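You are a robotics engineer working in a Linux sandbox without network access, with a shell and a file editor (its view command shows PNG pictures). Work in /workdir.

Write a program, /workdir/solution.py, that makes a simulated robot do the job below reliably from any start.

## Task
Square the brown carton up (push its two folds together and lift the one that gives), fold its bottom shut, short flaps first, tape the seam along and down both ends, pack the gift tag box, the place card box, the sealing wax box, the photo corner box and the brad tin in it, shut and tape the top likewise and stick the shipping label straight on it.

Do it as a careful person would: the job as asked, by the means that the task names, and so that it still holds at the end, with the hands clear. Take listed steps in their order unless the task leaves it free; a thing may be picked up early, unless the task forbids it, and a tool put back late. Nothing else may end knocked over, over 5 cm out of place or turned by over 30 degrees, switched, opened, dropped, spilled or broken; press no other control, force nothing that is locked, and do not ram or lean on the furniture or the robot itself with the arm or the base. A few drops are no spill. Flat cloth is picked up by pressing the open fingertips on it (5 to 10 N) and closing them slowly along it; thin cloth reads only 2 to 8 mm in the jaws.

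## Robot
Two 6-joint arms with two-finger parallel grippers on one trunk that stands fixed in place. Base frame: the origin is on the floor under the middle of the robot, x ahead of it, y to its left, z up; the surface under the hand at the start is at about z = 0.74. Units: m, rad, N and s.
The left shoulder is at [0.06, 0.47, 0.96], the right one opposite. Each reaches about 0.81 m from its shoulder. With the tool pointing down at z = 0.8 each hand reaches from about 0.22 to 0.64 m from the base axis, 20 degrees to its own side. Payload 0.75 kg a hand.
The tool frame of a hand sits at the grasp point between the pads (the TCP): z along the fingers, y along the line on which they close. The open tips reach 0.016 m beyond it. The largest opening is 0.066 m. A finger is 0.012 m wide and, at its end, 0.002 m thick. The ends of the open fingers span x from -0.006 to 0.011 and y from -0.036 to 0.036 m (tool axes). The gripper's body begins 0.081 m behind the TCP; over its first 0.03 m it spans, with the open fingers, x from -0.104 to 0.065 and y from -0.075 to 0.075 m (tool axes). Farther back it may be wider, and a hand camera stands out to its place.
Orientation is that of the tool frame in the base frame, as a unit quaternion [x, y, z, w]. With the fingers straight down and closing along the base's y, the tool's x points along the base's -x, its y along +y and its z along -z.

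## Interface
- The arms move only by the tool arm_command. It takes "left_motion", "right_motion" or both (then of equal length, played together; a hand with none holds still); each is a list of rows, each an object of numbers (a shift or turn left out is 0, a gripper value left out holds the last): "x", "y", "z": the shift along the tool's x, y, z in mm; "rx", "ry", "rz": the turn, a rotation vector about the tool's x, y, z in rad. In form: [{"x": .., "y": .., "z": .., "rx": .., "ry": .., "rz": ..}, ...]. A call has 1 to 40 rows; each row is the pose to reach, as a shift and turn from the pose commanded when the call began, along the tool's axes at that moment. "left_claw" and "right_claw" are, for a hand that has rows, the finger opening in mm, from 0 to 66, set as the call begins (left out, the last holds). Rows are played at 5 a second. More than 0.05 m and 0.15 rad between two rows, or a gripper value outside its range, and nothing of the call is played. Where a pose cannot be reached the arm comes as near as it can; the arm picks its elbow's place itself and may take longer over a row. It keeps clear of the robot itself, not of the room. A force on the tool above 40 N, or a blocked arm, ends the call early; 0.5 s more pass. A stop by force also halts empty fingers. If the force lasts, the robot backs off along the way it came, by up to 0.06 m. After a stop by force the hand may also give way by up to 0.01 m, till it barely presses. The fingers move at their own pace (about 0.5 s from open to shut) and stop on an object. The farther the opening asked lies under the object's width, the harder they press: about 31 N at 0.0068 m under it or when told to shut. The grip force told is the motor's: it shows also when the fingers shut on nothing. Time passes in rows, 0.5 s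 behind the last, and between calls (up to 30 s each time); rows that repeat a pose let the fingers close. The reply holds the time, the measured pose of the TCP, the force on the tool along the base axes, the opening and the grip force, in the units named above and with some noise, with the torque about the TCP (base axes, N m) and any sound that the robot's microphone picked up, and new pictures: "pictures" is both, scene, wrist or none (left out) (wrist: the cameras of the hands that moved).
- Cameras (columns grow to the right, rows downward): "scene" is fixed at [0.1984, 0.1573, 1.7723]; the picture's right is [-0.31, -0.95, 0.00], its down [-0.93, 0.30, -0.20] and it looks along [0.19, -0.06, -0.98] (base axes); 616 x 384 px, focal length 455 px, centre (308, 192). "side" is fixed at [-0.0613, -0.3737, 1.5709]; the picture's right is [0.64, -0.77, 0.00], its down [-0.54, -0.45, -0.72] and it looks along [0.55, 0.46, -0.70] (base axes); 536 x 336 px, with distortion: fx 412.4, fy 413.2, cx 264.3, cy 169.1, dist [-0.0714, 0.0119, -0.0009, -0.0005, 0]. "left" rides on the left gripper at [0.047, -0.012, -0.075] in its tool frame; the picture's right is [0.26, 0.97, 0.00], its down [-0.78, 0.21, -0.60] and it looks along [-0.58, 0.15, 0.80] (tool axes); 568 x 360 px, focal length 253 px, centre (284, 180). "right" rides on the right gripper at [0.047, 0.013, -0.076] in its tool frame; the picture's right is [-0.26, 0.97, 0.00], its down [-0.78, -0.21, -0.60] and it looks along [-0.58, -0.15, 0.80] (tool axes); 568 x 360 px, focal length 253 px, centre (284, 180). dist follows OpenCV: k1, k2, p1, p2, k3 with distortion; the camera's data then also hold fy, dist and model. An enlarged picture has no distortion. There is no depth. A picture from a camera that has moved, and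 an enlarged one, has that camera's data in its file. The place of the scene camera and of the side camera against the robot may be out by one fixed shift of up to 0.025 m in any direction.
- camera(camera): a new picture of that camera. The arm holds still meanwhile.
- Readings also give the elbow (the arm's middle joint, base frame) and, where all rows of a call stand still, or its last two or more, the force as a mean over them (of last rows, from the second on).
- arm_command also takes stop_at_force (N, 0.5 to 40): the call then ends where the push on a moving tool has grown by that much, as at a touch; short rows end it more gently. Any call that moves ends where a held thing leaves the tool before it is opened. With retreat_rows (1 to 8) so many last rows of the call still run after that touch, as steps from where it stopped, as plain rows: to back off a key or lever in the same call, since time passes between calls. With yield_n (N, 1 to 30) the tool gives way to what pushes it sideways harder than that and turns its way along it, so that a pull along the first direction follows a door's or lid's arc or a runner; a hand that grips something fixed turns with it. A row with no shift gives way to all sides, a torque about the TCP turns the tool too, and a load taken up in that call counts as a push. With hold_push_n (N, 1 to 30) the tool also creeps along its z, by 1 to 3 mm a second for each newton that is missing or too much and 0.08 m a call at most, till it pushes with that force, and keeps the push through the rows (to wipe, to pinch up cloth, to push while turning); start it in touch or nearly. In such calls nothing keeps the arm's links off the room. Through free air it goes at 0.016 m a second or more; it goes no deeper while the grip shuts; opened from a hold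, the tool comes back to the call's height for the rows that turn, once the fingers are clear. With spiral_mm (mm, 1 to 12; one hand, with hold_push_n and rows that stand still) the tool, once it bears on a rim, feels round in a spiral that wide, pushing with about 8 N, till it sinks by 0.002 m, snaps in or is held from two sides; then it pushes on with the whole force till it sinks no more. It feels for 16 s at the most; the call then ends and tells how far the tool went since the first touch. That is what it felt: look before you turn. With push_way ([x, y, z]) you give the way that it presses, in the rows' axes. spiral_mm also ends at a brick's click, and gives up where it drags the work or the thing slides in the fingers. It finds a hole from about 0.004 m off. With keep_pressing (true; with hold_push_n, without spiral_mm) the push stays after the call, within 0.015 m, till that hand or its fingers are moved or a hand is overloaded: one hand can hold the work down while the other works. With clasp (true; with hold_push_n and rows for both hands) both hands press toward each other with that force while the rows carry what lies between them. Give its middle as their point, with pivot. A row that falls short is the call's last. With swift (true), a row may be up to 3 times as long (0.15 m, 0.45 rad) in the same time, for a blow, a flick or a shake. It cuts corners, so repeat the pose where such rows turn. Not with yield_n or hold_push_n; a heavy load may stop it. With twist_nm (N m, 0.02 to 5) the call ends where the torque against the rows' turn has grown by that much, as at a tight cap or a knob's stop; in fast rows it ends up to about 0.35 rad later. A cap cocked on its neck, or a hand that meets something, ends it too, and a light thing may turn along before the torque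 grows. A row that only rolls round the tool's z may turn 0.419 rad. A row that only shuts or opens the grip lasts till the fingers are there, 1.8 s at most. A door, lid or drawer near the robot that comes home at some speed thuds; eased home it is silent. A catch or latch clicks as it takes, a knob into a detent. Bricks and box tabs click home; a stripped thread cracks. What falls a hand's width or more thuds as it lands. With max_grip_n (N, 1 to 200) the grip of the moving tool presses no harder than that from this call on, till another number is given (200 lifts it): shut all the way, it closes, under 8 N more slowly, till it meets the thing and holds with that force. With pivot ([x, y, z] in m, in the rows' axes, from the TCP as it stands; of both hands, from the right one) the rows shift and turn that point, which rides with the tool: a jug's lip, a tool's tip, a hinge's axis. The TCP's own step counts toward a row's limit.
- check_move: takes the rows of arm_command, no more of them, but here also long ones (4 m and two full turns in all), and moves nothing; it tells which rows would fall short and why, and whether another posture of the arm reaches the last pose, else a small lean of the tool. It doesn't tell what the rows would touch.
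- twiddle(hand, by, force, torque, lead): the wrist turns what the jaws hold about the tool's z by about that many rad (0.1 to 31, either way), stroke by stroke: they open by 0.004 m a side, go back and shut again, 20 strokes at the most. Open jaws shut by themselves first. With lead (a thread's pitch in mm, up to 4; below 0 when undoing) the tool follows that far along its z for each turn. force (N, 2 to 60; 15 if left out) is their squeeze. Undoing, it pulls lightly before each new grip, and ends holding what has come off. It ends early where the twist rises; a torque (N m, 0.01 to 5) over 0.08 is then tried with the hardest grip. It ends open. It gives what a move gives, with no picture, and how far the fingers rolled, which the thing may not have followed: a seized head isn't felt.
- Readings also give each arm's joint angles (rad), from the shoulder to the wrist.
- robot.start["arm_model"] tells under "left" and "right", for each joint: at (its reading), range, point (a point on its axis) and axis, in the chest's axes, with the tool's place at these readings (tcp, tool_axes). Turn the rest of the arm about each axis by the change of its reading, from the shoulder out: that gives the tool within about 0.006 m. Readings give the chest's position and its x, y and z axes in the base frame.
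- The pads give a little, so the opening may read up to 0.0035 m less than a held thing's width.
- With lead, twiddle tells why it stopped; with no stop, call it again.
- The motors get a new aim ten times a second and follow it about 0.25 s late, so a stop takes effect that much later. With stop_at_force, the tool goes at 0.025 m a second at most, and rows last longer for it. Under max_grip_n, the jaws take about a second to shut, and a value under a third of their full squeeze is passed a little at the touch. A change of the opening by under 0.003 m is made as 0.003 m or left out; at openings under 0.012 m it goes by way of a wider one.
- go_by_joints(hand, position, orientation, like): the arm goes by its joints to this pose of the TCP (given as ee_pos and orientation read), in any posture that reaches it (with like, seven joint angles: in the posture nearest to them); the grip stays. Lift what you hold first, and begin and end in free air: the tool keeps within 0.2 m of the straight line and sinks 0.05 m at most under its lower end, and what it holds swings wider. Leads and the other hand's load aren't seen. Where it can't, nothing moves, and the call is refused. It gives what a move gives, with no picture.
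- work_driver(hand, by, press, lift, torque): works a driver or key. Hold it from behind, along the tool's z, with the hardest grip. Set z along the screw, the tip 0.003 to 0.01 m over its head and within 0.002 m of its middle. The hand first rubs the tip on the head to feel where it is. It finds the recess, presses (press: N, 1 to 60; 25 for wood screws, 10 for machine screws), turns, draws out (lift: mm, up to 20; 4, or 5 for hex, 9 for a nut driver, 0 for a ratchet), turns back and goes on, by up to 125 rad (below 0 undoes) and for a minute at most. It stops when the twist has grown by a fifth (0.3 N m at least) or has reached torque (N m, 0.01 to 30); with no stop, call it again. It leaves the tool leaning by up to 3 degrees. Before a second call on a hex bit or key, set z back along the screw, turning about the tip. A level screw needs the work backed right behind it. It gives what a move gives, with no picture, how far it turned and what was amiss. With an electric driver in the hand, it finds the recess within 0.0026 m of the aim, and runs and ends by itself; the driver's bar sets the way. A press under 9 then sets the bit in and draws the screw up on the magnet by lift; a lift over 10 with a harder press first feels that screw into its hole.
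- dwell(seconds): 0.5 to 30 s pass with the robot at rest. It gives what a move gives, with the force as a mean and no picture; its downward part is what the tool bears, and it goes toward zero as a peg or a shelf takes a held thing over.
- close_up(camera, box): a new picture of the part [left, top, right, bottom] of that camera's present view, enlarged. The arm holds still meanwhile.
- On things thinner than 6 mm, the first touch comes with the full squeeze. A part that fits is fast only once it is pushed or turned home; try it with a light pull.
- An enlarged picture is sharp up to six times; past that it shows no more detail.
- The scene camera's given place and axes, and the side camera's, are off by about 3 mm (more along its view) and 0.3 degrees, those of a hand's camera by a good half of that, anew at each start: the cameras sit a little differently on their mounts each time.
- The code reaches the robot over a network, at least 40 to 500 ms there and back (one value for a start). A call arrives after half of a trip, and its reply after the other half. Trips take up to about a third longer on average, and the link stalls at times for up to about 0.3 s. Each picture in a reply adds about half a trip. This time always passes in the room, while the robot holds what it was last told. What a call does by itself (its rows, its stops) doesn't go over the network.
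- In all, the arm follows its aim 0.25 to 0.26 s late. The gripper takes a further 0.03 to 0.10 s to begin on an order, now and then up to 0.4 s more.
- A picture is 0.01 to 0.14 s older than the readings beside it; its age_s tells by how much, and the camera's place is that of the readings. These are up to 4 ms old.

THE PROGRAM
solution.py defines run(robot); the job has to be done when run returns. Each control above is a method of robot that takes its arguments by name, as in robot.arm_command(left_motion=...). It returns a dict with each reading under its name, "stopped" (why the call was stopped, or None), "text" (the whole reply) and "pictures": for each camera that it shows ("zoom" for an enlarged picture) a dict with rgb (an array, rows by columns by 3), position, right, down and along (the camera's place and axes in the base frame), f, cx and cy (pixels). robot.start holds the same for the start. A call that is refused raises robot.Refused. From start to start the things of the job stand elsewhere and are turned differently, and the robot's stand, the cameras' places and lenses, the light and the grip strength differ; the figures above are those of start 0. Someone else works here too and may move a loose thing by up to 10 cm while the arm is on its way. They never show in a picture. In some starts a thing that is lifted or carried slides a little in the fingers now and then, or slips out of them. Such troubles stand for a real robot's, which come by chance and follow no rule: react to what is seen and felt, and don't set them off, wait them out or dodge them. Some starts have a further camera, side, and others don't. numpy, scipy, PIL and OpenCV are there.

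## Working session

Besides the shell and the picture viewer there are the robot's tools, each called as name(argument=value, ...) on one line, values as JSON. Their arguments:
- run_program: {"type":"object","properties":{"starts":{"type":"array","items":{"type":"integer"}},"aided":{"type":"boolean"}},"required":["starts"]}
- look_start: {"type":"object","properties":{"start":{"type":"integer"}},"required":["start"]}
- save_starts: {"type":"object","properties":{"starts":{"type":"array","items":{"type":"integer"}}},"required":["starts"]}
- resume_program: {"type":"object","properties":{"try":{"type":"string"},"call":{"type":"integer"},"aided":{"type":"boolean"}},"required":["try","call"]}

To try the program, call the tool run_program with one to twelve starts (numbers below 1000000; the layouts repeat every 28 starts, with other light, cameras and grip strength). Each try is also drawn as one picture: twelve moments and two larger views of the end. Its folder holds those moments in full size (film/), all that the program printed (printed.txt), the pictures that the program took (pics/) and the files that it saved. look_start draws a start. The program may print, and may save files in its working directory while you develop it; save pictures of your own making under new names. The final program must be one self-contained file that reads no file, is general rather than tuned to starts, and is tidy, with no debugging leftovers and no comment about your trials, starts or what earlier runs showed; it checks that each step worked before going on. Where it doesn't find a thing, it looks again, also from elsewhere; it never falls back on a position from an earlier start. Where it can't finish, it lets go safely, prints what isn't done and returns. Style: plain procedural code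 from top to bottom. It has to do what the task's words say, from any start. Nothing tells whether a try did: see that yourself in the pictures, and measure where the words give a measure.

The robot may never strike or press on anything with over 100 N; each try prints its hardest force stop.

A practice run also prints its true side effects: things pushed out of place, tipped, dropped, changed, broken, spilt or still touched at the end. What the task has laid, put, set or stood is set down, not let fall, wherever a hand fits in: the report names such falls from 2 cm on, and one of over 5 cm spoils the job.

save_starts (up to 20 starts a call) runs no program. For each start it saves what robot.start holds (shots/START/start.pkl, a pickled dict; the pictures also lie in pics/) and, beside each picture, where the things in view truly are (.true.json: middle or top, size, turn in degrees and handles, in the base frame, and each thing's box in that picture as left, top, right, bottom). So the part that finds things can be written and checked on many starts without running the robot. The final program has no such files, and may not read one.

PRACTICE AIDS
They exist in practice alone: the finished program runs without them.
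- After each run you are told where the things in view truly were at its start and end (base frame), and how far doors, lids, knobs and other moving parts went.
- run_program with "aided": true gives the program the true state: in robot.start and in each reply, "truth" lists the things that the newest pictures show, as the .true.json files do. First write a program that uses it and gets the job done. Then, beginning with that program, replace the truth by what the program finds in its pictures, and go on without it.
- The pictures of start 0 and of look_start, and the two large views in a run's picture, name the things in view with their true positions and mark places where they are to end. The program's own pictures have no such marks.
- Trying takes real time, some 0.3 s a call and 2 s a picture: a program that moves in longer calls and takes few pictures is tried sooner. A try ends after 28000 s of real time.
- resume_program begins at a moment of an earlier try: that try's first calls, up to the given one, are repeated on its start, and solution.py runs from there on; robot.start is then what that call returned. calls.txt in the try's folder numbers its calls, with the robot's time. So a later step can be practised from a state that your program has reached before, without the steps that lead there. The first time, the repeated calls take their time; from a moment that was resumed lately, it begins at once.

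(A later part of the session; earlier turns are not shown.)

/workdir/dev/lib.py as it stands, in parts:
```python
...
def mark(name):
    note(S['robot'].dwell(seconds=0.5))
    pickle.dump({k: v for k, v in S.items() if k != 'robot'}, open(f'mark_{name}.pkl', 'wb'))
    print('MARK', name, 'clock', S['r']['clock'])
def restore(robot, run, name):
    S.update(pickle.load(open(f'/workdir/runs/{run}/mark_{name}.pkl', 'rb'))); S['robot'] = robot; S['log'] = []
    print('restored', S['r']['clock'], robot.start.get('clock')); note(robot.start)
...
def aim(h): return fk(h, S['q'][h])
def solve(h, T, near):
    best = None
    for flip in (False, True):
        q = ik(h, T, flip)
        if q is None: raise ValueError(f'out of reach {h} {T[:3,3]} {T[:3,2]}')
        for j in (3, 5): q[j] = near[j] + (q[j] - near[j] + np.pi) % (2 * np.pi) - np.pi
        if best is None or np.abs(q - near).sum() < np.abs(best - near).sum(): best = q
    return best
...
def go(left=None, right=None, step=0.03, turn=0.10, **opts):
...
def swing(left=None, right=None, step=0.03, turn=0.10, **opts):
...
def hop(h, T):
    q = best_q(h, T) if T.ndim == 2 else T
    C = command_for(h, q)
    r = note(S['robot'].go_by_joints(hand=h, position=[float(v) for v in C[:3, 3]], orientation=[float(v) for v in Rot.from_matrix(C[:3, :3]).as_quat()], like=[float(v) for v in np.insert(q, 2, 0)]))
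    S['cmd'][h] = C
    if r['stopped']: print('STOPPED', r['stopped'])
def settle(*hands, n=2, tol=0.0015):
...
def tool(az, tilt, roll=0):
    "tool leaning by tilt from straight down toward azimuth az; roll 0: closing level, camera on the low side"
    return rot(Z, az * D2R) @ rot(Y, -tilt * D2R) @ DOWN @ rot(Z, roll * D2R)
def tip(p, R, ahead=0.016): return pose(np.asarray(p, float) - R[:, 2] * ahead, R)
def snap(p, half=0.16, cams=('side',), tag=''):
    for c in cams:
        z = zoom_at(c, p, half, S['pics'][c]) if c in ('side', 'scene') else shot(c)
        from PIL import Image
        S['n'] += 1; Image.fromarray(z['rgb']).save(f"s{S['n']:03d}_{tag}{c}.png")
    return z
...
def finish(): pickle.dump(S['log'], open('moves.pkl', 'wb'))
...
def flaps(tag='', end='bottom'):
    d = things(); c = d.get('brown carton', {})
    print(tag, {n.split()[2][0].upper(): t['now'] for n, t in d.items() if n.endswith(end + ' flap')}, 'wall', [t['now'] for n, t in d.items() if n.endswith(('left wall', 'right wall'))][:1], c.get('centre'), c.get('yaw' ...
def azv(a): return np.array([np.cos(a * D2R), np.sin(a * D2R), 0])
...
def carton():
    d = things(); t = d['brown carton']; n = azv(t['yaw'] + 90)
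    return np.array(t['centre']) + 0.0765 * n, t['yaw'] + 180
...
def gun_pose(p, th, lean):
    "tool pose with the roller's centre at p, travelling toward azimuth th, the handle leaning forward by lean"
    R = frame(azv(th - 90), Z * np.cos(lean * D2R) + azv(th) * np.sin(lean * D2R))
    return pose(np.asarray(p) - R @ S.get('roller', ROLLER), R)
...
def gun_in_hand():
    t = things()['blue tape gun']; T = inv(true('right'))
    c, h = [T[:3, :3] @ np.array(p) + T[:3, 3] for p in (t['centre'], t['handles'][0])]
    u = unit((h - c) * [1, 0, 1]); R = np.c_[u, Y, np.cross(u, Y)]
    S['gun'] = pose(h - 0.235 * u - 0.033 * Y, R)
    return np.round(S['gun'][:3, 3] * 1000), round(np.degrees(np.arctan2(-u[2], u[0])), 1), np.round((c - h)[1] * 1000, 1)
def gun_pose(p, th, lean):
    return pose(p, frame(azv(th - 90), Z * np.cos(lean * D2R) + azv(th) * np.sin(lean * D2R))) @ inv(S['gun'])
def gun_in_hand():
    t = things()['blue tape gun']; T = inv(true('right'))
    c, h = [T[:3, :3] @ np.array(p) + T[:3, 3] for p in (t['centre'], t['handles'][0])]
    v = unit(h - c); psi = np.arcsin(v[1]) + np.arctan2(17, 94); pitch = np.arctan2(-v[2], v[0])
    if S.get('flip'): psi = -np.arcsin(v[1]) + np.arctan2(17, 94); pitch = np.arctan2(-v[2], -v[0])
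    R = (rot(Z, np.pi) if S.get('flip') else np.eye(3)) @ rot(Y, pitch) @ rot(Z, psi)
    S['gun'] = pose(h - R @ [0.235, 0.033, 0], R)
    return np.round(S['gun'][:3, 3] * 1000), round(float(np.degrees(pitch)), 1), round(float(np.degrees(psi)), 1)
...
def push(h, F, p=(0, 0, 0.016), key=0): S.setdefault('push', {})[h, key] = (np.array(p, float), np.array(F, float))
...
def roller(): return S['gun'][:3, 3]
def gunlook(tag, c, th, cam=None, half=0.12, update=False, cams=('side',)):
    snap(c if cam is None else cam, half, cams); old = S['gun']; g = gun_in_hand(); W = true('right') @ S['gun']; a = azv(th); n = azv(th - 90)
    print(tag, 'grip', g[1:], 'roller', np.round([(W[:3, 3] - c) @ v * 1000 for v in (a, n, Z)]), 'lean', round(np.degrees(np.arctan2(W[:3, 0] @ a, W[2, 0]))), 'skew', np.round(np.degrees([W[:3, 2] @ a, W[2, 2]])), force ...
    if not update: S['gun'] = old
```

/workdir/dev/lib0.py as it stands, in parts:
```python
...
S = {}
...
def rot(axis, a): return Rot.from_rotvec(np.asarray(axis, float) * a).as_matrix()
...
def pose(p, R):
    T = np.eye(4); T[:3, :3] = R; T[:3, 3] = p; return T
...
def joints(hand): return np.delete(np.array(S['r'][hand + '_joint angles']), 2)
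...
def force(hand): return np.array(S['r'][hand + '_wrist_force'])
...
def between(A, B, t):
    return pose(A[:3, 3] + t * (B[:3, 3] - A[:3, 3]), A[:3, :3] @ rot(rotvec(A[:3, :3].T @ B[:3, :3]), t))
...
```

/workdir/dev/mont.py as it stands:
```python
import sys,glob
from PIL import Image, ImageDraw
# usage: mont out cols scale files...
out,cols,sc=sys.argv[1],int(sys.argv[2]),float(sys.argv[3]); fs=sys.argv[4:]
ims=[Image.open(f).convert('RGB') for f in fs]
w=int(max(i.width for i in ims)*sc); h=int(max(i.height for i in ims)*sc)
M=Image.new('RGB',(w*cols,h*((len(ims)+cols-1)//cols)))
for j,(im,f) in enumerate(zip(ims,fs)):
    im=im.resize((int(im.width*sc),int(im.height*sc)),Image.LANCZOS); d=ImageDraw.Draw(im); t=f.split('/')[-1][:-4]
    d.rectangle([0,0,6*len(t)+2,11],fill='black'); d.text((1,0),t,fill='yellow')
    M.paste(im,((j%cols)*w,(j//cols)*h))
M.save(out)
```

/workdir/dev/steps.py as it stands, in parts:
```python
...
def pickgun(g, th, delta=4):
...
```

resume_program(try="036_start5", call=75, aided=true)

```text
start 5: the program ran to its end; ended at 205 s after 26 calls; force stops 0; side effects: order tape gun is still touched; picture: runs/062_start5/film.png
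truly, at the start (base frame, m): brown carton middle [0.43, 0.09, 0.742], turned -90.0 degrees; gift tag box middle [0.52, 0.39, 0.759], turned -93.0 degrees; brown carton inside top [0.388, 0.09, 0.818], turned -90.0 degrees; place card box middle [0.52, 0.3, 0.76], turned -87.0 degrees; sealing wax box middle [0.385, 0.39, 0.757], turned -87.0 degrees; photo corner box middle [0.41, 0.3, 0.758], turned -93.0 degrees; brad tin middle [0.33, 0.3, 0.756], turned -90.0 degrees; shipping label middle [0.414, -0.425, 0.815], turned -90.0 degrees; brown carton back bottom flap middle [0.344, -0.06, 0.751], turned to 0.0 degrees (shut 90.0, open 0.0); brown carton back wall middle [0.43, -0.06, 0.751], turned to 178.0 degrees (shut 90.0, open 0.0); order tray middle [0.435, 0.345, 0.745], turned -90.0 degrees; brown carton front bottom flap middle [0.344, 0.09, 0.742], turned to 0.0 degrees (shut 90.0, open 0.0); brown carton back top flap middle [0.517, -0.06, 0.751], turned to 0.0 degrees (shut 90.0, open 0.0); brown carton left bottom flap middle [0.348, 0.125, 0.748], turned to 0.0 degrees (shut 90.0, open 0.0); brown carton left wall middle [0.43, 0.125, 0.748], turned to 2.0 degrees (shut 90.0, open 0.0); blue tape gun middle [0.446, -0.265, 0.769], turned 0.0 degrees
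truly, at the end (base frame, m): brown carton middle [0.386, -0.056, 0.864], turned -39.0 degrees; gift tag box middle [0.52, 0.39, 0.759], turned -93.0 degrees; brown carton inside top [0.434, 0.003, 0.906], turned -39.0 degrees; place card box middle [0.52, 0.3, 0.76], turned -87.0 degrees; sealing wax box middle [0.385, 0.39, 0.757], turned -87.0 degrees; photo corner box middle [0.41, 0.3, 0.758], turned -93.0 degrees; brad tin middle [0.33, 0.3, 0.756], turned -90.0 degrees; shipping label middle [0.414, -0.425, 0.815], turned -90.0 degrees; blue tape gun middle [0.428, -0.274, 0.982], turned 52.0 degrees; brown carton front bottom flap middle [0.403, -0.035, 0.939], turned to 45.6 degrees (shut 90.0, open 0.0); brown carton right bottom flap middle [0.495, -0.044, 0.906], turned to 94.1 degrees (shut 90.0, open 0.0); brown carton right wall middle [0.524, -0.069, 0.864], turned to 87.4 degrees (shut 90.0, open 0.0); label feeder middle [0.44, -0.425, 0.777], turned -90.0 degrees; brown carton left bottom flap middle [0.378, 0.047, 0.905], turned to 95.5 degrees (shut 90.0, open 0.0); brown carton left wall middle [0.35, 0.072, 0.864], turned to 87.4 degrees (shut 90.0, open 0.0); brown carton back bottom flap middle [0.47, 0.038, 0.939], turned to 45.8 degrees (shut 90.0, open 0.0)
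truly, parts that move: brown carton back bottom flap turns from 90 (shut) to 0 (open) degrees: 0 at the start, 0 to 90.4 on the way, 45.8 at the end; brown carton back wall turns from 90 (shut) to 0 (open) degrees: 178 at the start, 90.6 to 178 on the way, 92.6 at the end; brown carton front bottom flap turns from 90 (shut) to 0 (open) degrees: 0 at the start, -0.1 to 90.4 on the way, 45.6 at the end; brown carton back top flap turns from 90 (shut) to 0 (open) degrees: 0 at the start, 0 to 0.5 on the way, 0.5 at the end; brown carton left bottom flap turns from 90 (shut) to 0 (open) degrees: 0 at the start, 0 to 95.7 on the way, 95.5 at the end; brown carton left wall turns from 90 (shut) to 0 (open) degrees: 2 at the start, 2 to 89.4 on the way, 87.4 at the end; brown carton right bottom flap turns from 90 (shut) to 0 (open) degrees: 94.1 at the start, 94.1 to 94.1 on the way, 94.1 at the end; brown carton left top flap turns from 90 (shut) to 0 (open) degrees: -0 at the start, -0 to -0 on the way, -0 at the end
restored 137.3 137.3
pinch l [0.346 0.106 0.963] err [-0.2 -0.4 -1.1] [ 0.3 -0.1  0.1] F [0.5 1.7 5.7] w 0.0024 t 148.4
reyaw [0.4245 0.0227 0.913 ] 92.0 (array([ 0.4281, -0.0037,  0.864 ]), 142.0)
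 {'F': -0.1, 'L': 95.6, 'B': 0.0, 'R': 94.1} wall [87.4] [0.381, -0.064, 0.864] -38.0 90 156.4
long (array([0.4341, 0.0035, 0.864 ]), 141.0)
 {'F': 45.6, 'L': 95.5, 'B': 45.8, 'R': 94.1} wall [87.4] [0.386, -0.056, 0.864] -39.0 90 177.7
MARK long clock 179.5
turned (array([175.,  26.,  28.]), 10.1, -1.0) [ 0.263  -0.0732  2.5019  2.3388  0.9508 -2.6505]
MARK gun clock 204.4
```

```bash
cd /workdir; grep -n dwell runs/062_start5/calls.txt | tail -3
cat > solution.py <<'E'
import sys; sys.path.insert(0, '/workdir/dev')
from steps import *
def run(robot):
    restore(robot, '062_start5', 'gun')
    snap([0.45, -0.1, 1.0], 0.25); gun_in_hand()
    c, th = carton(); c[2] = 0.9135; a = azv(th); cam = c - 0.12 * a - 0.02 * Z
    hold = lambda s, z: tip(c + s * a + z * Z, tool(th + 180, 40, 0))
    G = lambda s, z, lean: gun_pose(c + s * a + z * Z, th, lean)
    swing(left=hold(0.04, 0.09), left_claw=66); go(left=hold(0.04, 0.04)); go(left=hold(0.04, 0.0), step=0.01); push('left', [0, 0, -10]); go(left=hold(0.04, 0.0), hold=2)
    go(right=gun_pose([0.52, -0.17, 0.99], th, 0)); print(S['q']['right'])
    swing(right=G(-0.17, 0.0, 0)); print(S['q']['right']); L = -58
    go(right=G(-0.15, -0.055, L)); gunlook('near', c, th, cam, update=True); flaps()
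    c, th = carton(); c[2] = 0.9135; a = azv(th)
    go(right=G(-0.135, -0.055, L)); settle('right'); gunlook('near', c, th, cam, update=True)
    mark('held')
    for i, f in enumerate((2, 3, 3, 3, 3, 3)):
        push('right', f * a, roller()); go(right=G(-0.126, -0.055 + 0.01 * i, L), step=0.004); gunlook(f, c, th, cam, 0.08)
    mark('wall')
    finish()
E
```

```text
75:75 137.3 s dwell
92:92 179.5 s dwell
101:101 204.4 s dwell
```

resume_program(try="062_start5", call=101, aided=true)

```text
start 5: the program ran to its end; ended at 241 s after 27 calls; force stops 1, the hardest at 40 N; side effects: order carton back bottom is still touched; order carton front bottom is still touched; order tape gun is still touched; picture: runs/063_start5/film.png
truly, at the start (base frame, m): brown carton middle [0.43, 0.09, 0.742], turned -90.0 degrees; gift tag box middle [0.52, 0.39, 0.759], turned -93.0 degrees; brown carton inside top [0.388, 0.09, 0.818], turned -90.0 degrees; place card box middle [0.52, 0.3, 0.76], turned -87.0 degrees; sealing wax box middle [0.385, 0.39, 0.757], turned -87.0 degrees; photo corner box middle [0.41, 0.3, 0.758], turned -93.0 degrees; brad tin middle [0.33, 0.3, 0.756], turned -90.0 degrees; shipping label middle [0.414, -0.425, 0.815], turned -90.0 degrees; brown carton back bottom flap middle [0.344, -0.06, 0.751], turned to 0.0 degrees (shut 90.0, open 0.0); brown carton back wall middle [0.43, -0.06, 0.751], turned to 178.0 degrees (shut 90.0, open 0.0); order tray middle [0.435, 0.345, 0.745], turned -90.0 degrees; brown carton front bottom flap middle [0.344, 0.09, 0.742], turned to 0.0 degrees (shut 90.0, open 0.0); brown carton back top flap middle [0.517, -0.06, 0.751], turned to 0.0 degrees (shut 90.0, open 0.0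); brown carton left bottom flap middle [0.348, 0.125, 0.748], turned to 0.0 degrees (shut 90.0, open 0.0); brown carton left wall middle [0.43, 0.125, 0.748], turned to 2.0 degrees (shut 90.0, open 0.0); blue tape gun middle [0.446, -0.265, 0.769], turned 0.0 degrees
truly, at the end (base frame, m): brown carton middle [0.385, -0.058, 0.864], turned -39.0 degrees; gift tag box middle [0.52, 0.39, 0.759], turned -93.0 degrees; brown carton inside top [0.433, 0.002, 0.906], turned -39.0 degrees; place card box middle [0.52, 0.3, 0.76], turned -87.0 degrees; sealing wax box middle [0.385, 0.39, 0.757], turned -87.0 degrees; photo corner box middle [0.41, 0.3, 0.758], turned -93.0 degrees; brad tin middle [0.33, 0.3, 0.756], turned -90.0 degrees; shipping label middle [0.414, -0.425, 0.815], turned -90.0 degrees; brown carton left bottom flap middle [0.377, 0.045, 0.905], turned to 95.5 degrees (shut 90.0, open 0.0); brown carton front bottom flap middle [0.409, -0.028, 0.915], turned to 85.0 degrees (shut 90.0, open 0.0); brown carton back bottom flap middle [0.463, 0.028, 0.916], turned to 84.9 degrees (shut 90.0, open 0.0); blue tape gun middle [0.648, -0.172, 0.927], turned 141.0 degrees; brown carton left wall middle [0.349, 0.07, 0.864], turned to 87.4 degrees (shut 90.0, open 0.0); brown carton back wall middle [0.487, 0.058, 0.864], turned to 92.6 degrees (shut 90.0, open 0.0); brown carton right bottom flap middle [0.494, -0.045, 0.906], turned to 94.1 degrees (shut 90.0, open 0.0); brown carton left top flap middle [0.349, 0.07, 0.782], turned to -0.0 degrees (shut 90.0, open 0.0)
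truly, parts that move: brown carton back bottom flap turns from 90 (shut) to 0 (open) degrees: 0 at the start, 0 to 90.4 on the way, 84.9 at the end; brown carton back wall turns from 90 (shut) to 0 (open) degrees: 178 at the start, 90.6 to 178 on the way, 92.6 at the end; brown carton front bottom flap turns from 90 (shut) to 0 (open) degrees: 0 at the start, -0.1 to 90.4 on the way, 85 at the end; brown carton back top flap turns from 90 (shut) to 0 (open) degrees: 0 at the start, 0 to 0.5 on the way, 0.5 at the end; brown carton left bottom flap turns from 90 (shut) to 0 (open) degrees: 0 at the start, 0 to 95.7 on the way, 95.5 at the end; brown carton left wall turns from 90 (shut) to 0 (open) degrees: 2 at the start, 2 to 89.4 on the way, 87.4 at the end; brown carton right bottom flap turns from 90 (shut) to 0 (open) degrees: 94.1 at the start, 94.1 to 94.1 on the way, 94.1 at the end; brown carton left top flap turns from 90 (shut) to 0 (open) degrees: -0 at the start, -0 to -0 on the way, -0 at the end
restored 204.4 204.4
[ 0.3491  0.0972  1.6419  1.505   0.5358 -1.5838]
[ 0.4523  0.3806  1.4963 -1.3388 -0.4462  1.2485]
near grip (10.3, -0.6) roller [-155.   -4.  -44.] lean -59 skew [-1.  0.] [-16.3  -1.9   0.1] [0.4331 0.0015] 141.0
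 {'L': 95.5, 'F': 90.4, 'B': 90.4, 'R': 94.1} wall [87.4] [0.385, -0.058, 0.864] -39.0 90 222.1
near grip (10.4, -0.7) roller [-134.   -0.  -65.] lean -58 skew [-0. -1.] [ 20.    3.3 -24.2] [0.4331 0.0015] 141.0
MARK held clock 227.4
STOPPED stopped in row 3 (right hand): the force on the tool passed its limit at 40 N (the readings are from after the stop); the commanded pose is now the measured one
2 grip (10.8, -0.7) roller [-129.   -1.  -72.] lean -58 skew [-0. -1.] [-12.8  -3.8  -1.4] [0.4331 0.0015] 141.0
3 grip (11.1, -0.6) roller [-129.    1.  -57.] lean -59 skew [-1. -1.] [ 18.8   2.  -12.6] [0.4331 0.0015] 141.0
3 grip (10.1, -1.2) roller [-129.   -2.  -51.] lean -58 skew [-0. -1.] [ 19.7   2.3 -13.5] [0.4331 0.0015] 141.0
3 grip (10.1, -1.1) roller [-129.   -2.  -40.] lean -58 skew [-0. -1.] [ 17.4   1.9 -13. ] [0.4331 0.0015] 141.0
3 grip (10.5, -1.0) roller [-129.   -0.  -31.] lean -58 skew [-1. -1.] [  3.2  -2.6 -12.1] [0.4331 0.0015] 141.0
3 grip (10.7, -1.1) roller [-130.    1.  -21.] lean -58 skew [-1. -1.] [  2.6  -0.6 -12.6] [0.4331 0.0015] 141.0
MARK wall clock 241.1
```

```bash
cd /workdir; cat runs/051*/printed.txt | cut -c1-200; cat runs/050*/solution.py; cat runs/050*/printed.txt | cut -c1-200; python3 dev/mont.py tmp/m.png 3 0.7 $(ls runs/063*/s0*side.png | tail -3) $(ls runs/051*/s0*side.png | tail -3)
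```

```text
restored 218.2 218.2
near grip (31.7, -0.8) roller [-150.   -3.  -74.] lean -83 skew [1. 0.] [-15.3  -0.8   5.8] [0.4383 0.0091] 128.0
3 grip (31.3, -0.1) roller [-126.   -1.  -65.] lean -87 skew [ 0. -0.] [ 17.3  -2.  -13.8] [0.4383 0.0091] 128.0
5 grip (31.2, -0.5) roller [-127.   -3.  -65.] lean -86 skew [ 0. -1.] [ 15.5  -4.1 -15.8] [0.4383 0.0091] 128.0
5 grip (31.2, -0.5) roller [-126.   -3.  -56.] lean -86 skew [ 1. -1.] [ 20.1  -5.5 -16. ] [0.4383 0.0091] 128.0
TEXT 231.1 ['heard: rip']
5 grip (31.7, -0.7) roller [-126.   -2.  -47.] lean -86 skew [ 0. -1.] [ 19.9  -4.3 -16.5] [0.4383 0.0091] 128.0
TEXT 233.0 ['heard: rip']
5 grip (31.3, -0.9) roller [-126.   -3.  -37.] lean -85 skew [ 1. -1.] [ 19.7  -4.2 -16.2] [0.4383 0.0091] 128.0
5 grip (31.2, -1.0) roller [-126.   -3.  -26.] lean -85 skew [ 1. -1.] [ 20.   -4.1 -15. ] [0.4383 0.0091] 128.0
off grip (31.4, -0.9) roller [-151.    0.    5.] lean -86 skew [-0. -0.] [  0.3   1.3 -12. ] [0.4383 0.0091] 128.0
 r [ 0.646 -0.249  0.899] err [ 0.1 -0.9 -5.8] [-0.3  0.1 -0.4] F [  0.3   1.3 -12. ] w 0.0219 t 237.6
import sys; sys.path.insert(0, '/workdir/dev')
from lib import *
def run(robot):
    restore(robot, '048_start5', 'held')
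    c, th = carton(); c[2] = 0.9135; a = azv(th); c -= 0.003 * a; cam = c - 0.06 * a
    G = lambda s, z, lean: gun_pose(c + s * a + z * Z, th, lean)
    hold = lambda s, z: tip(c + s * a + z * Z, tool(th + 180, 40, 0))
    go(right=G(-0.17, 0.04, -20)); S['bias']['right'] *= 0; go(right=G(-0.105, 0.04, 0)); gunlook('near', c, th, cam, update=True)
    go(right=G(-0.105, 0.022, 0), step=0.005); settle('right')
    mark('above')
    for i, f in enumerate((0, 1.5, 3, 4.5, 6, 8, 11)):
        push('right', -f * Z, roller()); go(right=G(-0.105 + 0.006 * i, 0.0125, 0), step=0.003); gunlook(f, c, th, cam, 0.08)
    push('right', -8 * Z, roller()); go(right=G(-0.04, 0.0125, 0), step=0.008)
    push('left', 0 * Z); go(left=[hold(0.04, 0.02), hold(0.2, 0.1)]); gunlook('free', c, th, c, 0.17); flaps()
    go(right=G(0.105, 0.0125, 0), step=0.008); gunlook('end', c, th, c, 0.17); flaps()
    mark('end')
    push('right', 0 * Z); go(right=G(0.175, 0.0125, 0), step=0.008); gunlook('out', c, th, c + 0.1 * a, 0.12, cams=('side', 'scene'))
    for b in (25, 45, 60, 72):
        go(right=G(0.1135 + 0.062 * np.cos(b * D2R), 0.0125 - 0.062 * np.sin(b * D2R), 0), step=0.005); gunlook(b, c, th, c + 0.1 * a, 0.12)
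    go(right=G(0.2, 0.03, 0), step=0.01); gunlook('away', c, th, c + 0.05 * a, 0.17, cams=('side', 'scene'))
    finish()
restored 218.2 218.2
near grip (31.3, -0.6) roller [-107.    0.   40.] lean 0 skew [ 0. -0.] [  2.4   2.1 -10.3] [0.4383 0.0091] 128.0
MARK above clock 225.7
0 grip (31.5, -0.2) roller [-100.    1.   13.] lean -1 skew [-0.  0.] [11.1  7.8 -1.3] [0.4383 0.0091] 128.0
1.5 grip (31.6, 0.1) roller [-96.   1.  12.] lean -1 skew [-0.  0.] [ 2.3  3.  -5.4] [0.4383 0.0091] 128.0
3 grip (31.3, -0.2) roller [-92.  -1.  12.] lean 0 skew [-0. -0.] [-1.2 -2.6 -4.9] [0.4383 0.0091] 128.0
TEXT 232.5 ['heard: rip']
4.5 grip (31.8, -0.1) roller [-88.   0.  11.] lean 0 skew [0. 0.] [-3.7 -5.3 -4.3] [0.4383 0.0091] 128.0
TEXT 234.5 ['heard: rip']
6 grip (31.7, -0.2) roller [-84.  -0.  11.] lean 0 skew [0. 0.] [-6.3 -7.9 -2.9] [0.4383 0.0091] 128.0
8 grip (31.5, -0.5) roller [-80.   0.  11.] lean 1 skew [-0.  0.] [-8.6 -9.9  0.1] [0.4383 0.0091] 128.0
11 grip (31.0, -0.1) roller [-74.   0.  11.] lean 0 skew [-0. -0.] [-6.7 -8.6  4.5] [0.4383 0.0091] 128.0
TEXT 240.2 ['heard: rip']
free grip (30.7, 0.1) roller [-41.  -1.  12.] lean 0 skew [-0. -1.] [-5.6 -8.1  1. ] [0.4383 0.0091] 128.0
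 {'L': 95.6, 'R': 94.1, 'B': 90.4, 'F': 90.4} wall [87.5] [0.378, -0.038, 0.864] -52.0 90 242.7
TEXT 247.8 ['heard: rip, rip, rip']
end grip (30.7, 0.3) roller [106.   1.  12.] lean -1 skew [-0. -1.] [ -3.6 -13.4  -0.3] [0.4373 0.0091] 128.0
 {'L': 95.5, 'B': 90.4, 'F': 90.4, 'R': 94.1} wall [87.5] [0.377, -0.038, 0.864] -52.0 90 247.8
MARK end clock 249.6
out grip (30.5, 0.3) roller [178.  -0.  21.] lean -1 skew [-0. -0.] [ -6.  -19.9 -11.7] [0.4383 0.0091] 128.0
25 grip (31.4, 0.5) roller [171.   3. -13.] lean -1 skew [-0.  0.] [ 7.3 24.6 -0.9] [0.4383 0.0091] 128.0
45 grip (31.3, 0.3) roller [159.   4. -31.] lean -1 skew [-0.  0.] [ 7.7 22.7 -1.2] [0.4383 0.0091] 128.0
60 grip (31.4, 0.4) roller [153.   3. -33.] lean -2 skew [0. 1.] [ 6.5 20.7 -0.5] [0.4383 0.0081] 128.0
72 grip (30.9, -0.1) roller [143.   3. -33.] lean -2 skew [0. 1.] [ 5.8 21.1  0.9] [0.4453 0.0011] 128.0
TEXT 265.0 ['heard: snap']
away grip (30.6, 0.4) roller [196.   1.  34.] lean -1 skew [-1. -0.] [ -5.8 -29.6 -15.6] [0.4453 0.0011] 128.0
```

View /workdir/tmp/m.png

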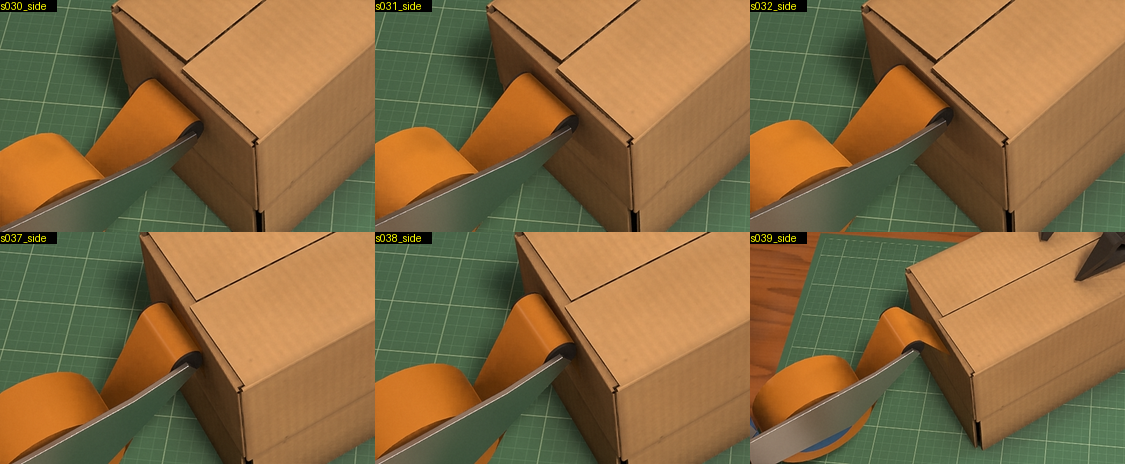

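```bash
cd /workdir; grep -n dwell runs/063_start5/calls.txt | tail -2; cat >> dev/lib.py <<'E'
_play = play
def play(qs, hold=0, **opts):
    for k in range(3):
        r = _play(qs, hold, **opts)
        for h in qs: S['log'].append((h, joints(h), force(h), np.array(S['r'][h + '_ft_torque']), S['play'][h].copy(), S['q'][h].copy()))
        if not r['stopped'] or 'stop_at_force' in opts: break
        h0 = next(iter(qs)); i = int(np.argmin([sum(np.abs(v[i] - S['q'][h]).sum() for h, v in qs.items()) for i in range(len(qs[h0]))]))
        for h in qs: hop(h, qs[h][i])
        qs = {h: v[i:] for h, v in qs.items()}
    return r
E
cat > solution.py <<'E'
import sys; sys.path.insert(0, '/workdir/dev')
from steps import *
def run(robot):
    restore(robot, '063_start5', 'held')
    c, th = carton(); c[2] = 0.9135; a = azv(th); c -= 0.003 * a; cam = c - 0.12 * a - 0.02 * Z
    G = lambda s, z, lean: gun_pose(c + s * a + z * Z, th, lean)
    L = -58
    print(robot.dwell(seconds=0.5)['text'])
    S['bias']['right'] *= 0
    go(right=G(-0.15, -0.075, L)); go(right=G(-0.133, -0.065, L), step=0.01); gunlook('near', c, th, cam, 0.08)
    for i, f in enumerate((3, 4, 5, 5, 5, 5)):
        push('right', f * a, roller()); go(right=G(-0.126, -0.06 + 0.01 * i, L), step=0.004); gunlook(f, c, th, cam, 0.08)
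    mark('wall')
    finish()
E
```

```text
115:115 227.4 s dwell
128:128 241.1 s dwell
```

resume_program(try="063_start5", call=115, aided=true)

```text
start 5: the program ran to its end; ended at 251 s after 22 calls; force stops 4, the hardest at 40 N; side effects: order carton back bottom is still touched; order carton front bottom is still touched; order tape gun is still touched; picture: runs/064_start5/film.png
truly, at the start (base frame, m): brown carton middle [0.43, 0.09, 0.742], turned -90.0 degrees; gift tag box middle [0.52, 0.39, 0.759], turned -93.0 degrees; brown carton inside top [0.388, 0.09, 0.818], turned -90.0 degrees; place card box middle [0.52, 0.3, 0.76], turned -87.0 degrees; sealing wax box middle [0.385, 0.39, 0.757], turned -87.0 degrees; photo corner box middle [0.41, 0.3, 0.758], turned -93.0 degrees; brad tin middle [0.33, 0.3, 0.756], turned -90.0 degrees; shipping label middle [0.414, -0.425, 0.815], turned -90.0 degrees; brown carton back bottom flap middle [0.344, -0.06, 0.751], turned to 0.0 degrees (shut 90.0, open 0.0); brown carton back wall middle [0.43, -0.06, 0.751], turned to 178.0 degrees (shut 90.0, open 0.0); order tray middle [0.435, 0.345, 0.745], turned -90.0 degrees; brown carton front bottom flap middle [0.344, 0.09, 0.742], turned to 0.0 degrees (shut 90.0, open 0.0); brown carton back top flap middle [0.517, -0.06, 0.751], turned to 0.0 degrees (shut 90.0, open 0.0); brown carton left bottom flap middle [0.348, 0.125, 0.748], turned to 0.0 degrees (shut 90.0, open 0.0); brown carton left wall middle [0.43, 0.125, 0.748], turned to 2.0 degrees (shut 90.0, open 0.0); blue tape gun middle [0.446, -0.265, 0.769], turned 0.0 degrees
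truly, at the end (base frame, m): brown carton middle [0.385, -0.058, 0.864], turned -39.0 degrees; gift tag box middle [0.52, 0.39, 0.759], turned -93.0 degrees; brown carton inside top [0.433, 0.002, 0.906], turned -39.0 degrees; place card box middle [0.52, 0.3, 0.76], turned -87.0 degrees; sealing wax box middle [0.385, 0.39, 0.757], turned -87.0 degrees; photo corner box middle [0.41, 0.3, 0.758], turned -93.0 degrees; brad tin middle [0.33, 0.3, 0.756], turned -90.0 degrees; shipping label middle [0.414, -0.425, 0.815], turned -90.0 degrees; brown carton left bottom flap middle [0.377, 0.045, 0.905], turned to 95.5 degrees (shut 90.0, open 0.0); brown carton front bottom flap middle [0.409, -0.028, 0.918], turned to 81.2 degrees (shut 90.0, open 0.0); brown carton back bottom flap middle [0.463, 0.028, 0.918], turned to 80.6 degrees (shut 90.0, open 0.0); blue tape gun middle [0.645, -0.176, 0.873], turned 143.0 degrees; brown carton left wall middle [0.349, 0.07, 0.864], turned to 87.4 degrees (shut 90.0, open 0.0); brown carton back wall middle [0.487, 0.057, 0.864], turned to 92.6 degrees (shut 90.0, open 0.0); brown carton right bottom flap middle [0.494, -0.045, 0.906], turned to 94.0 degrees (shut 90.0, open 0.0); brown carton left top flap middle [0.349, 0.07, 0.782], turned to -0.0 degrees (shut 90.0, open 0.0)
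truly, parts that move: brown carton back bottom flap turns from 90 (shut) to 0 (open) degrees: 0 at the start, 0 to 90.4 on the way, 80.6 at the end; brown carton back wall turns from 90 (shut) to 0 (open) degrees: 178 at the start, 92.6 to 178 on the way, 92.6 at the end; brown carton front bottom flap turns from 90 (shut) to 0 (open) degrees: 0 at the start, 0 to 90.4 on the way, 81.2 at the end; brown carton back top flap turns from 90 (shut) to 0 (open) degrees: 0 at the start, 0 to 0 on the way, 0 at the end; brown carton left bottom flap turns from 90 (shut) to 0 (open) degrees: 0 at the start, 0 to 95.5 on the way, 95.5 at the end; brown carton left wall turns from 90 (shut) to 0 (open) degrees: 2 at the start, 2 to 87.4 on the way, 87.4 at the end; brown carton right bottom flap turns from 90 (shut) to 0 (open) degrees: 94.1 at the start, 94 to 94.1 on the way, 94 at the end; brown carton right wall turns from 90 (shut) to 0 (open) degrees: 87.4 at the start, 87.4 to 87.4 on the way, 87.4 at the end
restored 227.4 227.4
clock: 228.8
left_ee_pos: [0.3913, 0.0216, 0.937]
left_orientation: [0.335, 0.865, -0.136, 0.347]
left_wrist_force: [0.8, -2.8, 21.4]
left_mean force: [1.62, -3.78, 22.03]
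left_ft_torque: [0.22, -0.2, 0.2]
left_width: 0.0648
left_grip_force: 0.1
left_joint angles: [0.997, 0.346, 0.0, 1.712, -0.492, 0.379, 0.653]
left_elbow: [0.1461, 0.3382, 1.2221]
right_ee_pos: [0.6744, -0.1913, 0.9235]
right_orientation: [0.03, 0.73, 0.596, 0.334]
right_wrist_force: [21.3, 5.1, -23.6]
right_mean force: [21.0, 3.83, -23.57]
right_ft_torque: [-0.05, -0.22, 0.2]
right_width: 0.0219
right_grip_force: 24.2
right_joint angles: [0.209, 0.892, 0.0, 1.262, -1.15, -0.913, 1.972]
right_elbow: [0.3249, -0.4128, 1.1021]
chest position: [-0.0001, -0.0001, 0.9598]
chest axes: [[1.0, 0.0, 0.0002], [0.0, 1.0, 0.0001], [-0.0002, -0.0001, 1.0]]
near grip (10.3, -0.2) roller [-131.   -3.  -83.] lean -60 skew [ 0. -1.] [ 30.6   5.5 -23.6] [0.4331 0.0015] 141.0
STOPPED stopped in row 3 (right hand): the force on the tool passed its limit at 40 N (the readings are from after the stop); the commanded pose is now the measured one
STOPPED stopped in row 3 (right hand): the force on the tool passed its limit at 40 N (the readings are from after the stop); the commanded pose is now the measured one
STOPPED stopped in row 3 (right hand): the force on the tool passed its limit at 40 N (the readings are from after the stop); the commanded pose is now the measured one
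STOPPED stopped (right hand): the force on the tool passed its limit at 40 N (the readings are from after the stop); the commanded pose is now the measured one
3 grip (10.5, -1.2) roller [-127.   -4.  -93.] lean -59 skew [-0. -2.] [ 1.6  0.8 -2.4] [0.4331 0.0015] 141.0
4 grip (10.3, -1.0) roller [-126.   -7.  -98.] lean -59 skew [-0. -4.] [11.7 -0.4 -9.1] [0.4331 0.0015] 141.0
5 grip (10.2, -1.4) roller [-126.  -11. -102.] lean -59 skew [-0. -5.] [  7.9  -2.1 -11.8] [0.4331 0.0015] 141.0
5 grip (10.1, -1.1) roller [-126.  -10.  -92.] lean -59 skew [ 0. -5.] [ 15.2  -0.4 -13.8] [0.4331 0.0015] 141.0
5 grip (10.8, -1.1) roller [-126.   -7.  -82.] lean -60 skew [-1. -5.] [ 10.5  -1.7 -13.6] [0.4331 0.0015] 141.0
5 grip (10.9, -1.2) roller [-126.   -5.  -71.] lean -59 skew [-1. -4.] [  9.9  -2.2 -12.9] [0.4331 0.0015] 141.0
MARK wall clock 251.2
```

```bash
cd /workdir; cat > solution.py <<'E'
import sys; sys.path.insert(0, '/workdir/dev')
from steps import *
def run(robot):
    restore(robot, '062_start5', 'gun')
    th = 141; c = np.array([0.433, 0.0, 0.9135]); a = azv(th)
    G = lambda s, z, lean: gun_pose(c + s * a + z * Z, th, lean)
    go(right=gun_pose([0.52, -0.17, 0.99], th, 0)); swing(right=G(-0.17, 0.0, 0))
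    rng = np.random.default_rng(0); data = []
    def sample(h, T):
        q0 = joints(h)
        try: r = _play({h: [solve(h, between(aim(h), T, t), S['q'][h]) for t in (0.34, 0.67, 1)]}, 2)
        except ValueError: return
        if r['stopped']: hop(h, S['q'][h]); return
        data.append((h, solve(h, S['cmd'][h], joints(h)), q0, joints(h), np.array(r.get(h + '_mean force', force(h))), np.array(r[h + '_ft_torque']), S['q'][h].copy()))
    for P in (G(-0.17, 0.0, -20), G(-0.16, -0.05, -58), G(-0.15, -0.03, -80), G(-0.15, 0.08, -30), G(-0.03, 0.09, 0), G(0.1, 0.09, 30), G(0.17, 0.06, 50), G(0.17, -0.03, 60)):
        go(right=P)
        for i in range(12): sample('right', pose(P[:3, 3] + rng.uniform(-0.02, 0.02, 3), P[:3, :3] @ rot(rng.normal(size=3), 0.03)))
        if P is None: break
    go(right=G(0.17, 0.09, 30)); go(right=G(-0.15, 0.09, 0))
    for p, az, tilt in (([0.35, 0.4, 0.9], 0, 0), ([0.55, 0.35, 0.85], 0, 20), ([0.4, 0.2, 1.05], -60, 40), ([0.55, 0.25, 0.9], -90, 70), ([0.3, 0.5, 1.1], -30, 30), ([0.45, 0.3, 0.85], -90, 80)):
        P = pose(p, tool(az, tilt, 0)); swing(left=P)
        for i in range(12): sample('left', pose(P[:3, 3] + rng.uniform(-0.02, 0.02, 3), P[:3, :3] @ rot(rng.normal(size=3), 0.03)))
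    pickle.dump(data, open('data.pkl', 'wb')); print(len(data))
from lib import _play
E
```

```text
(no output)
```

resume_program(try="062_start5", call=101)

```text
start 5: the program ran to its end; ended at 567 s after 205 calls; force stops 18, the hardest at 40 N; side effects: order tape gun is still touched; picture: runs/065_start5/film.png
truly, at the start (base frame, m): brown carton middle [0.43, 0.09, 0.742], turned -90.0 degrees; gift tag box middle [0.52, 0.39, 0.759], turned -93.0 degrees; brown carton inside top [0.388, 0.09, 0.818], turned -90.0 degrees; place card box middle [0.52, 0.3, 0.76], turned -87.0 degrees; sealing wax box middle [0.385, 0.39, 0.757], turned -87.0 degrees; photo corner box middle [0.41, 0.3, 0.758], turned -93.0 degrees; brad tin middle [0.33, 0.3, 0.756], turned -90.0 degrees; shipping label middle [0.414, -0.425, 0.815], turned -90.0 degrees; brown carton back bottom flap middle [0.344, -0.06, 0.751], turned to 0.0 degrees (shut 90.0, open 0.0); brown carton back wall middle [0.43, -0.06, 0.751], turned to 178.0 degrees (shut 90.0, open 0.0); order tray middle [0.435, 0.345, 0.745], turned -90.0 degrees; brown carton front bottom flap middle [0.344, 0.09, 0.742], turned to 0.0 degrees (shut 90.0, open 0.0); brown carton back top flap middle [0.517, -0.06, 0.751], turned to 0.0 degrees (shut 90.0, open 0.0); brown carton left bottom flap middle [0.348, 0.125, 0.748], turned to 0.0 degrees (shut 90.0, open 0.0); brown carton left wall middle [0.43, 0.125, 0.748], turned to 2.0 degrees (shut 90.0, open 0.0); blue tape gun middle [0.446, -0.265, 0.769], turned 0.0 degrees
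truly, at the end (base frame, m): brown carton middle [0.351, -0.068, 0.864], turned -48.0 degrees; gift tag box middle [0.52, 0.39, 0.759], turned -93.0 degrees; brown carton inside top [0.408, -0.017, 0.906], turned -48.0 degrees; place card box middle [0.52, 0.3, 0.76], turned -87.0 degrees; sealing wax box middle [0.385, 0.39, 0.757], turned -87.0 degrees; photo corner box middle [0.41, 0.3, 0.758], turned -93.0 degrees; brad tin middle [0.33, 0.3, 0.756], turned -90.0 degrees; shipping label middle [0.414, -0.425, 0.815], turned -90.0 degrees; blue tape gun middle [0.71, -0.264, 0.821], turned 137.0 degrees; order tray middle [0.435, 0.345, 0.745], turned -90.0 degrees; brown carton back wall middle [0.468, 0.032, 0.864], turned to 91.8 degrees (shut 90.0, open 0.0); brown carton back top flap middle [0.467, 0.031, 0.778], turned to 1.4 degrees (shut 90.0, open 0.0); brown carton left wall middle [0.334, 0.064, 0.864], turned to 88.2 degrees (shut 90.0, open 0.0); brown carton left top flap middle [0.334, 0.064, 0.782], turned to -0.0 degrees (shut 90.0, open 0.0); carton leaflet middle [0.775, 0.002, 0.873], turned -86.0 degrees; brown carton left bottom flap middle [0.359, 0.036, 0.905], turned to 95.3 degrees (shut 90.0, open 0.0)
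truly, parts that move: brown carton back bottom flap turns from 90 (shut) to 0 (open) degrees: 0 at the start, 0 to 90.4 on the way, 53.1 at the end; brown carton back wall turns from 90 (shut) to 0 (open) degrees: 178 at the start, 91.8 to 178 on the way, 91.8 at the end; brown carton front bottom flap turns from 90 (shut) to 0 (open) degrees: 0 at the start, 0 to 45.6 on the way, 45.5 at the end; brown carton back top flap turns from 90 (shut) to 0 (open) degrees: 0 at the start, 0 to 1.4 on the way, 1.4 at the end; brown carton left bottom flap turns from 90 (shut) to 0 (open) degrees: 0 at the start, 0 to 95.5 on the way, 95.3 at the end; brown carton left wall turns from 90 (shut) to 0 (open) degrees: 2 at the start, 2 to 88.2 on the way, 88.2 at the end; brown carton right bottom flap turns from 90 (shut) to 0 (open) degrees: 94.1 at the start, 94 to 94.1 on the way, 94 at the end; brown carton right wall turns from 90 (shut) to 0 (open) degrees: 87.4 at the start, 87.4 to 88.2 on the way, 88.2 at the end
are from after the stop); the commanded pose is now the measured one
STOPPED stopped in row 4 (right hand): the force on the tool passed its limit at 40 N (the readings are from after the stop); the commanded pose is now the measured one
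STOPPED stopped in row 4 (right hand): the force on the tool passed its limit at 40 N (the readings are from after the stop); the commanded pose is now the measured one
STOPPED stopped in row 4 (right hand): the force on the tool passed its limit at 40 N (the readings are from after the stop); the commanded pose is now the measured one
STOPPED stopped in row 4 (right hand): the force on the tool passed its limit at 40 N (the readings are from after the stop); the commanded pose is now the measured one
JOINT JUMP right 1.392295655103208
TEXT 347.4 ["right hand out of reach, approached as far as the arm can: row 2 (row 2: the arm can't take that pose from this posture; short by 0.004 m and 0.017 rad)"]
TEXT 350.2 ["right hand out of reach, approached as far as the arm can: row 1 (row 1: the arm can't take that pose from this posture; short by 0.011 m and 0.035 rad)"]
TEXT 364.5 ["right hand out of reach, approached as far as the arm can: row 2 (row 2: the arm can't take that pose from this posture; short by 0.006 m and 0.035 rad)"]
TEXT 365.6 ["right hand out of reach, approached as far as the arm can: row 1 (row 1: the arm can't take that pose from this posture; short by 0.012 m and 0.017 rad)"]
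TEXT 368.6 ["right hand out of reach, approached as far as the arm can: row 1 (row 1: the arm can't take that pose from this posture; short by 0.019 m and 0.052 rad)"]
TEXT 371.6 ["right hand out of reach, approached as far as the arm can: row 1 (row 1: the arm can't take that pose from this posture; short by 0.006 m and 0.017 rad)"]
TEXT 372.6 ["right hand out of reach, approached as far as the arm can: row 1 (row 1: the arm can't take that pose from this posture; short by 0.019 m and 0.035 rad)"]
TEXT 379.0 ["right hand out of reach, approached as far as the arm can: row 1 (row 1: the arm can't take that pose from this posture; short by 0.019 m and 0.017 rad)"]
TEXT 380.0 ["right hand out of reach, approached as far as the arm can: row 1 (row 1: the arm can't take that pose from this posture; short by 0.024 m and 0.052 rad)"]
TEXT 381.1 ["right hand out of reach, approached as far as the arm can: row 1 (row 1: the arm can't take that pose from this posture; short by 0.018 m and 0.052 rad)"]
JOINT JUMP right 1.1118775962832137
154
```

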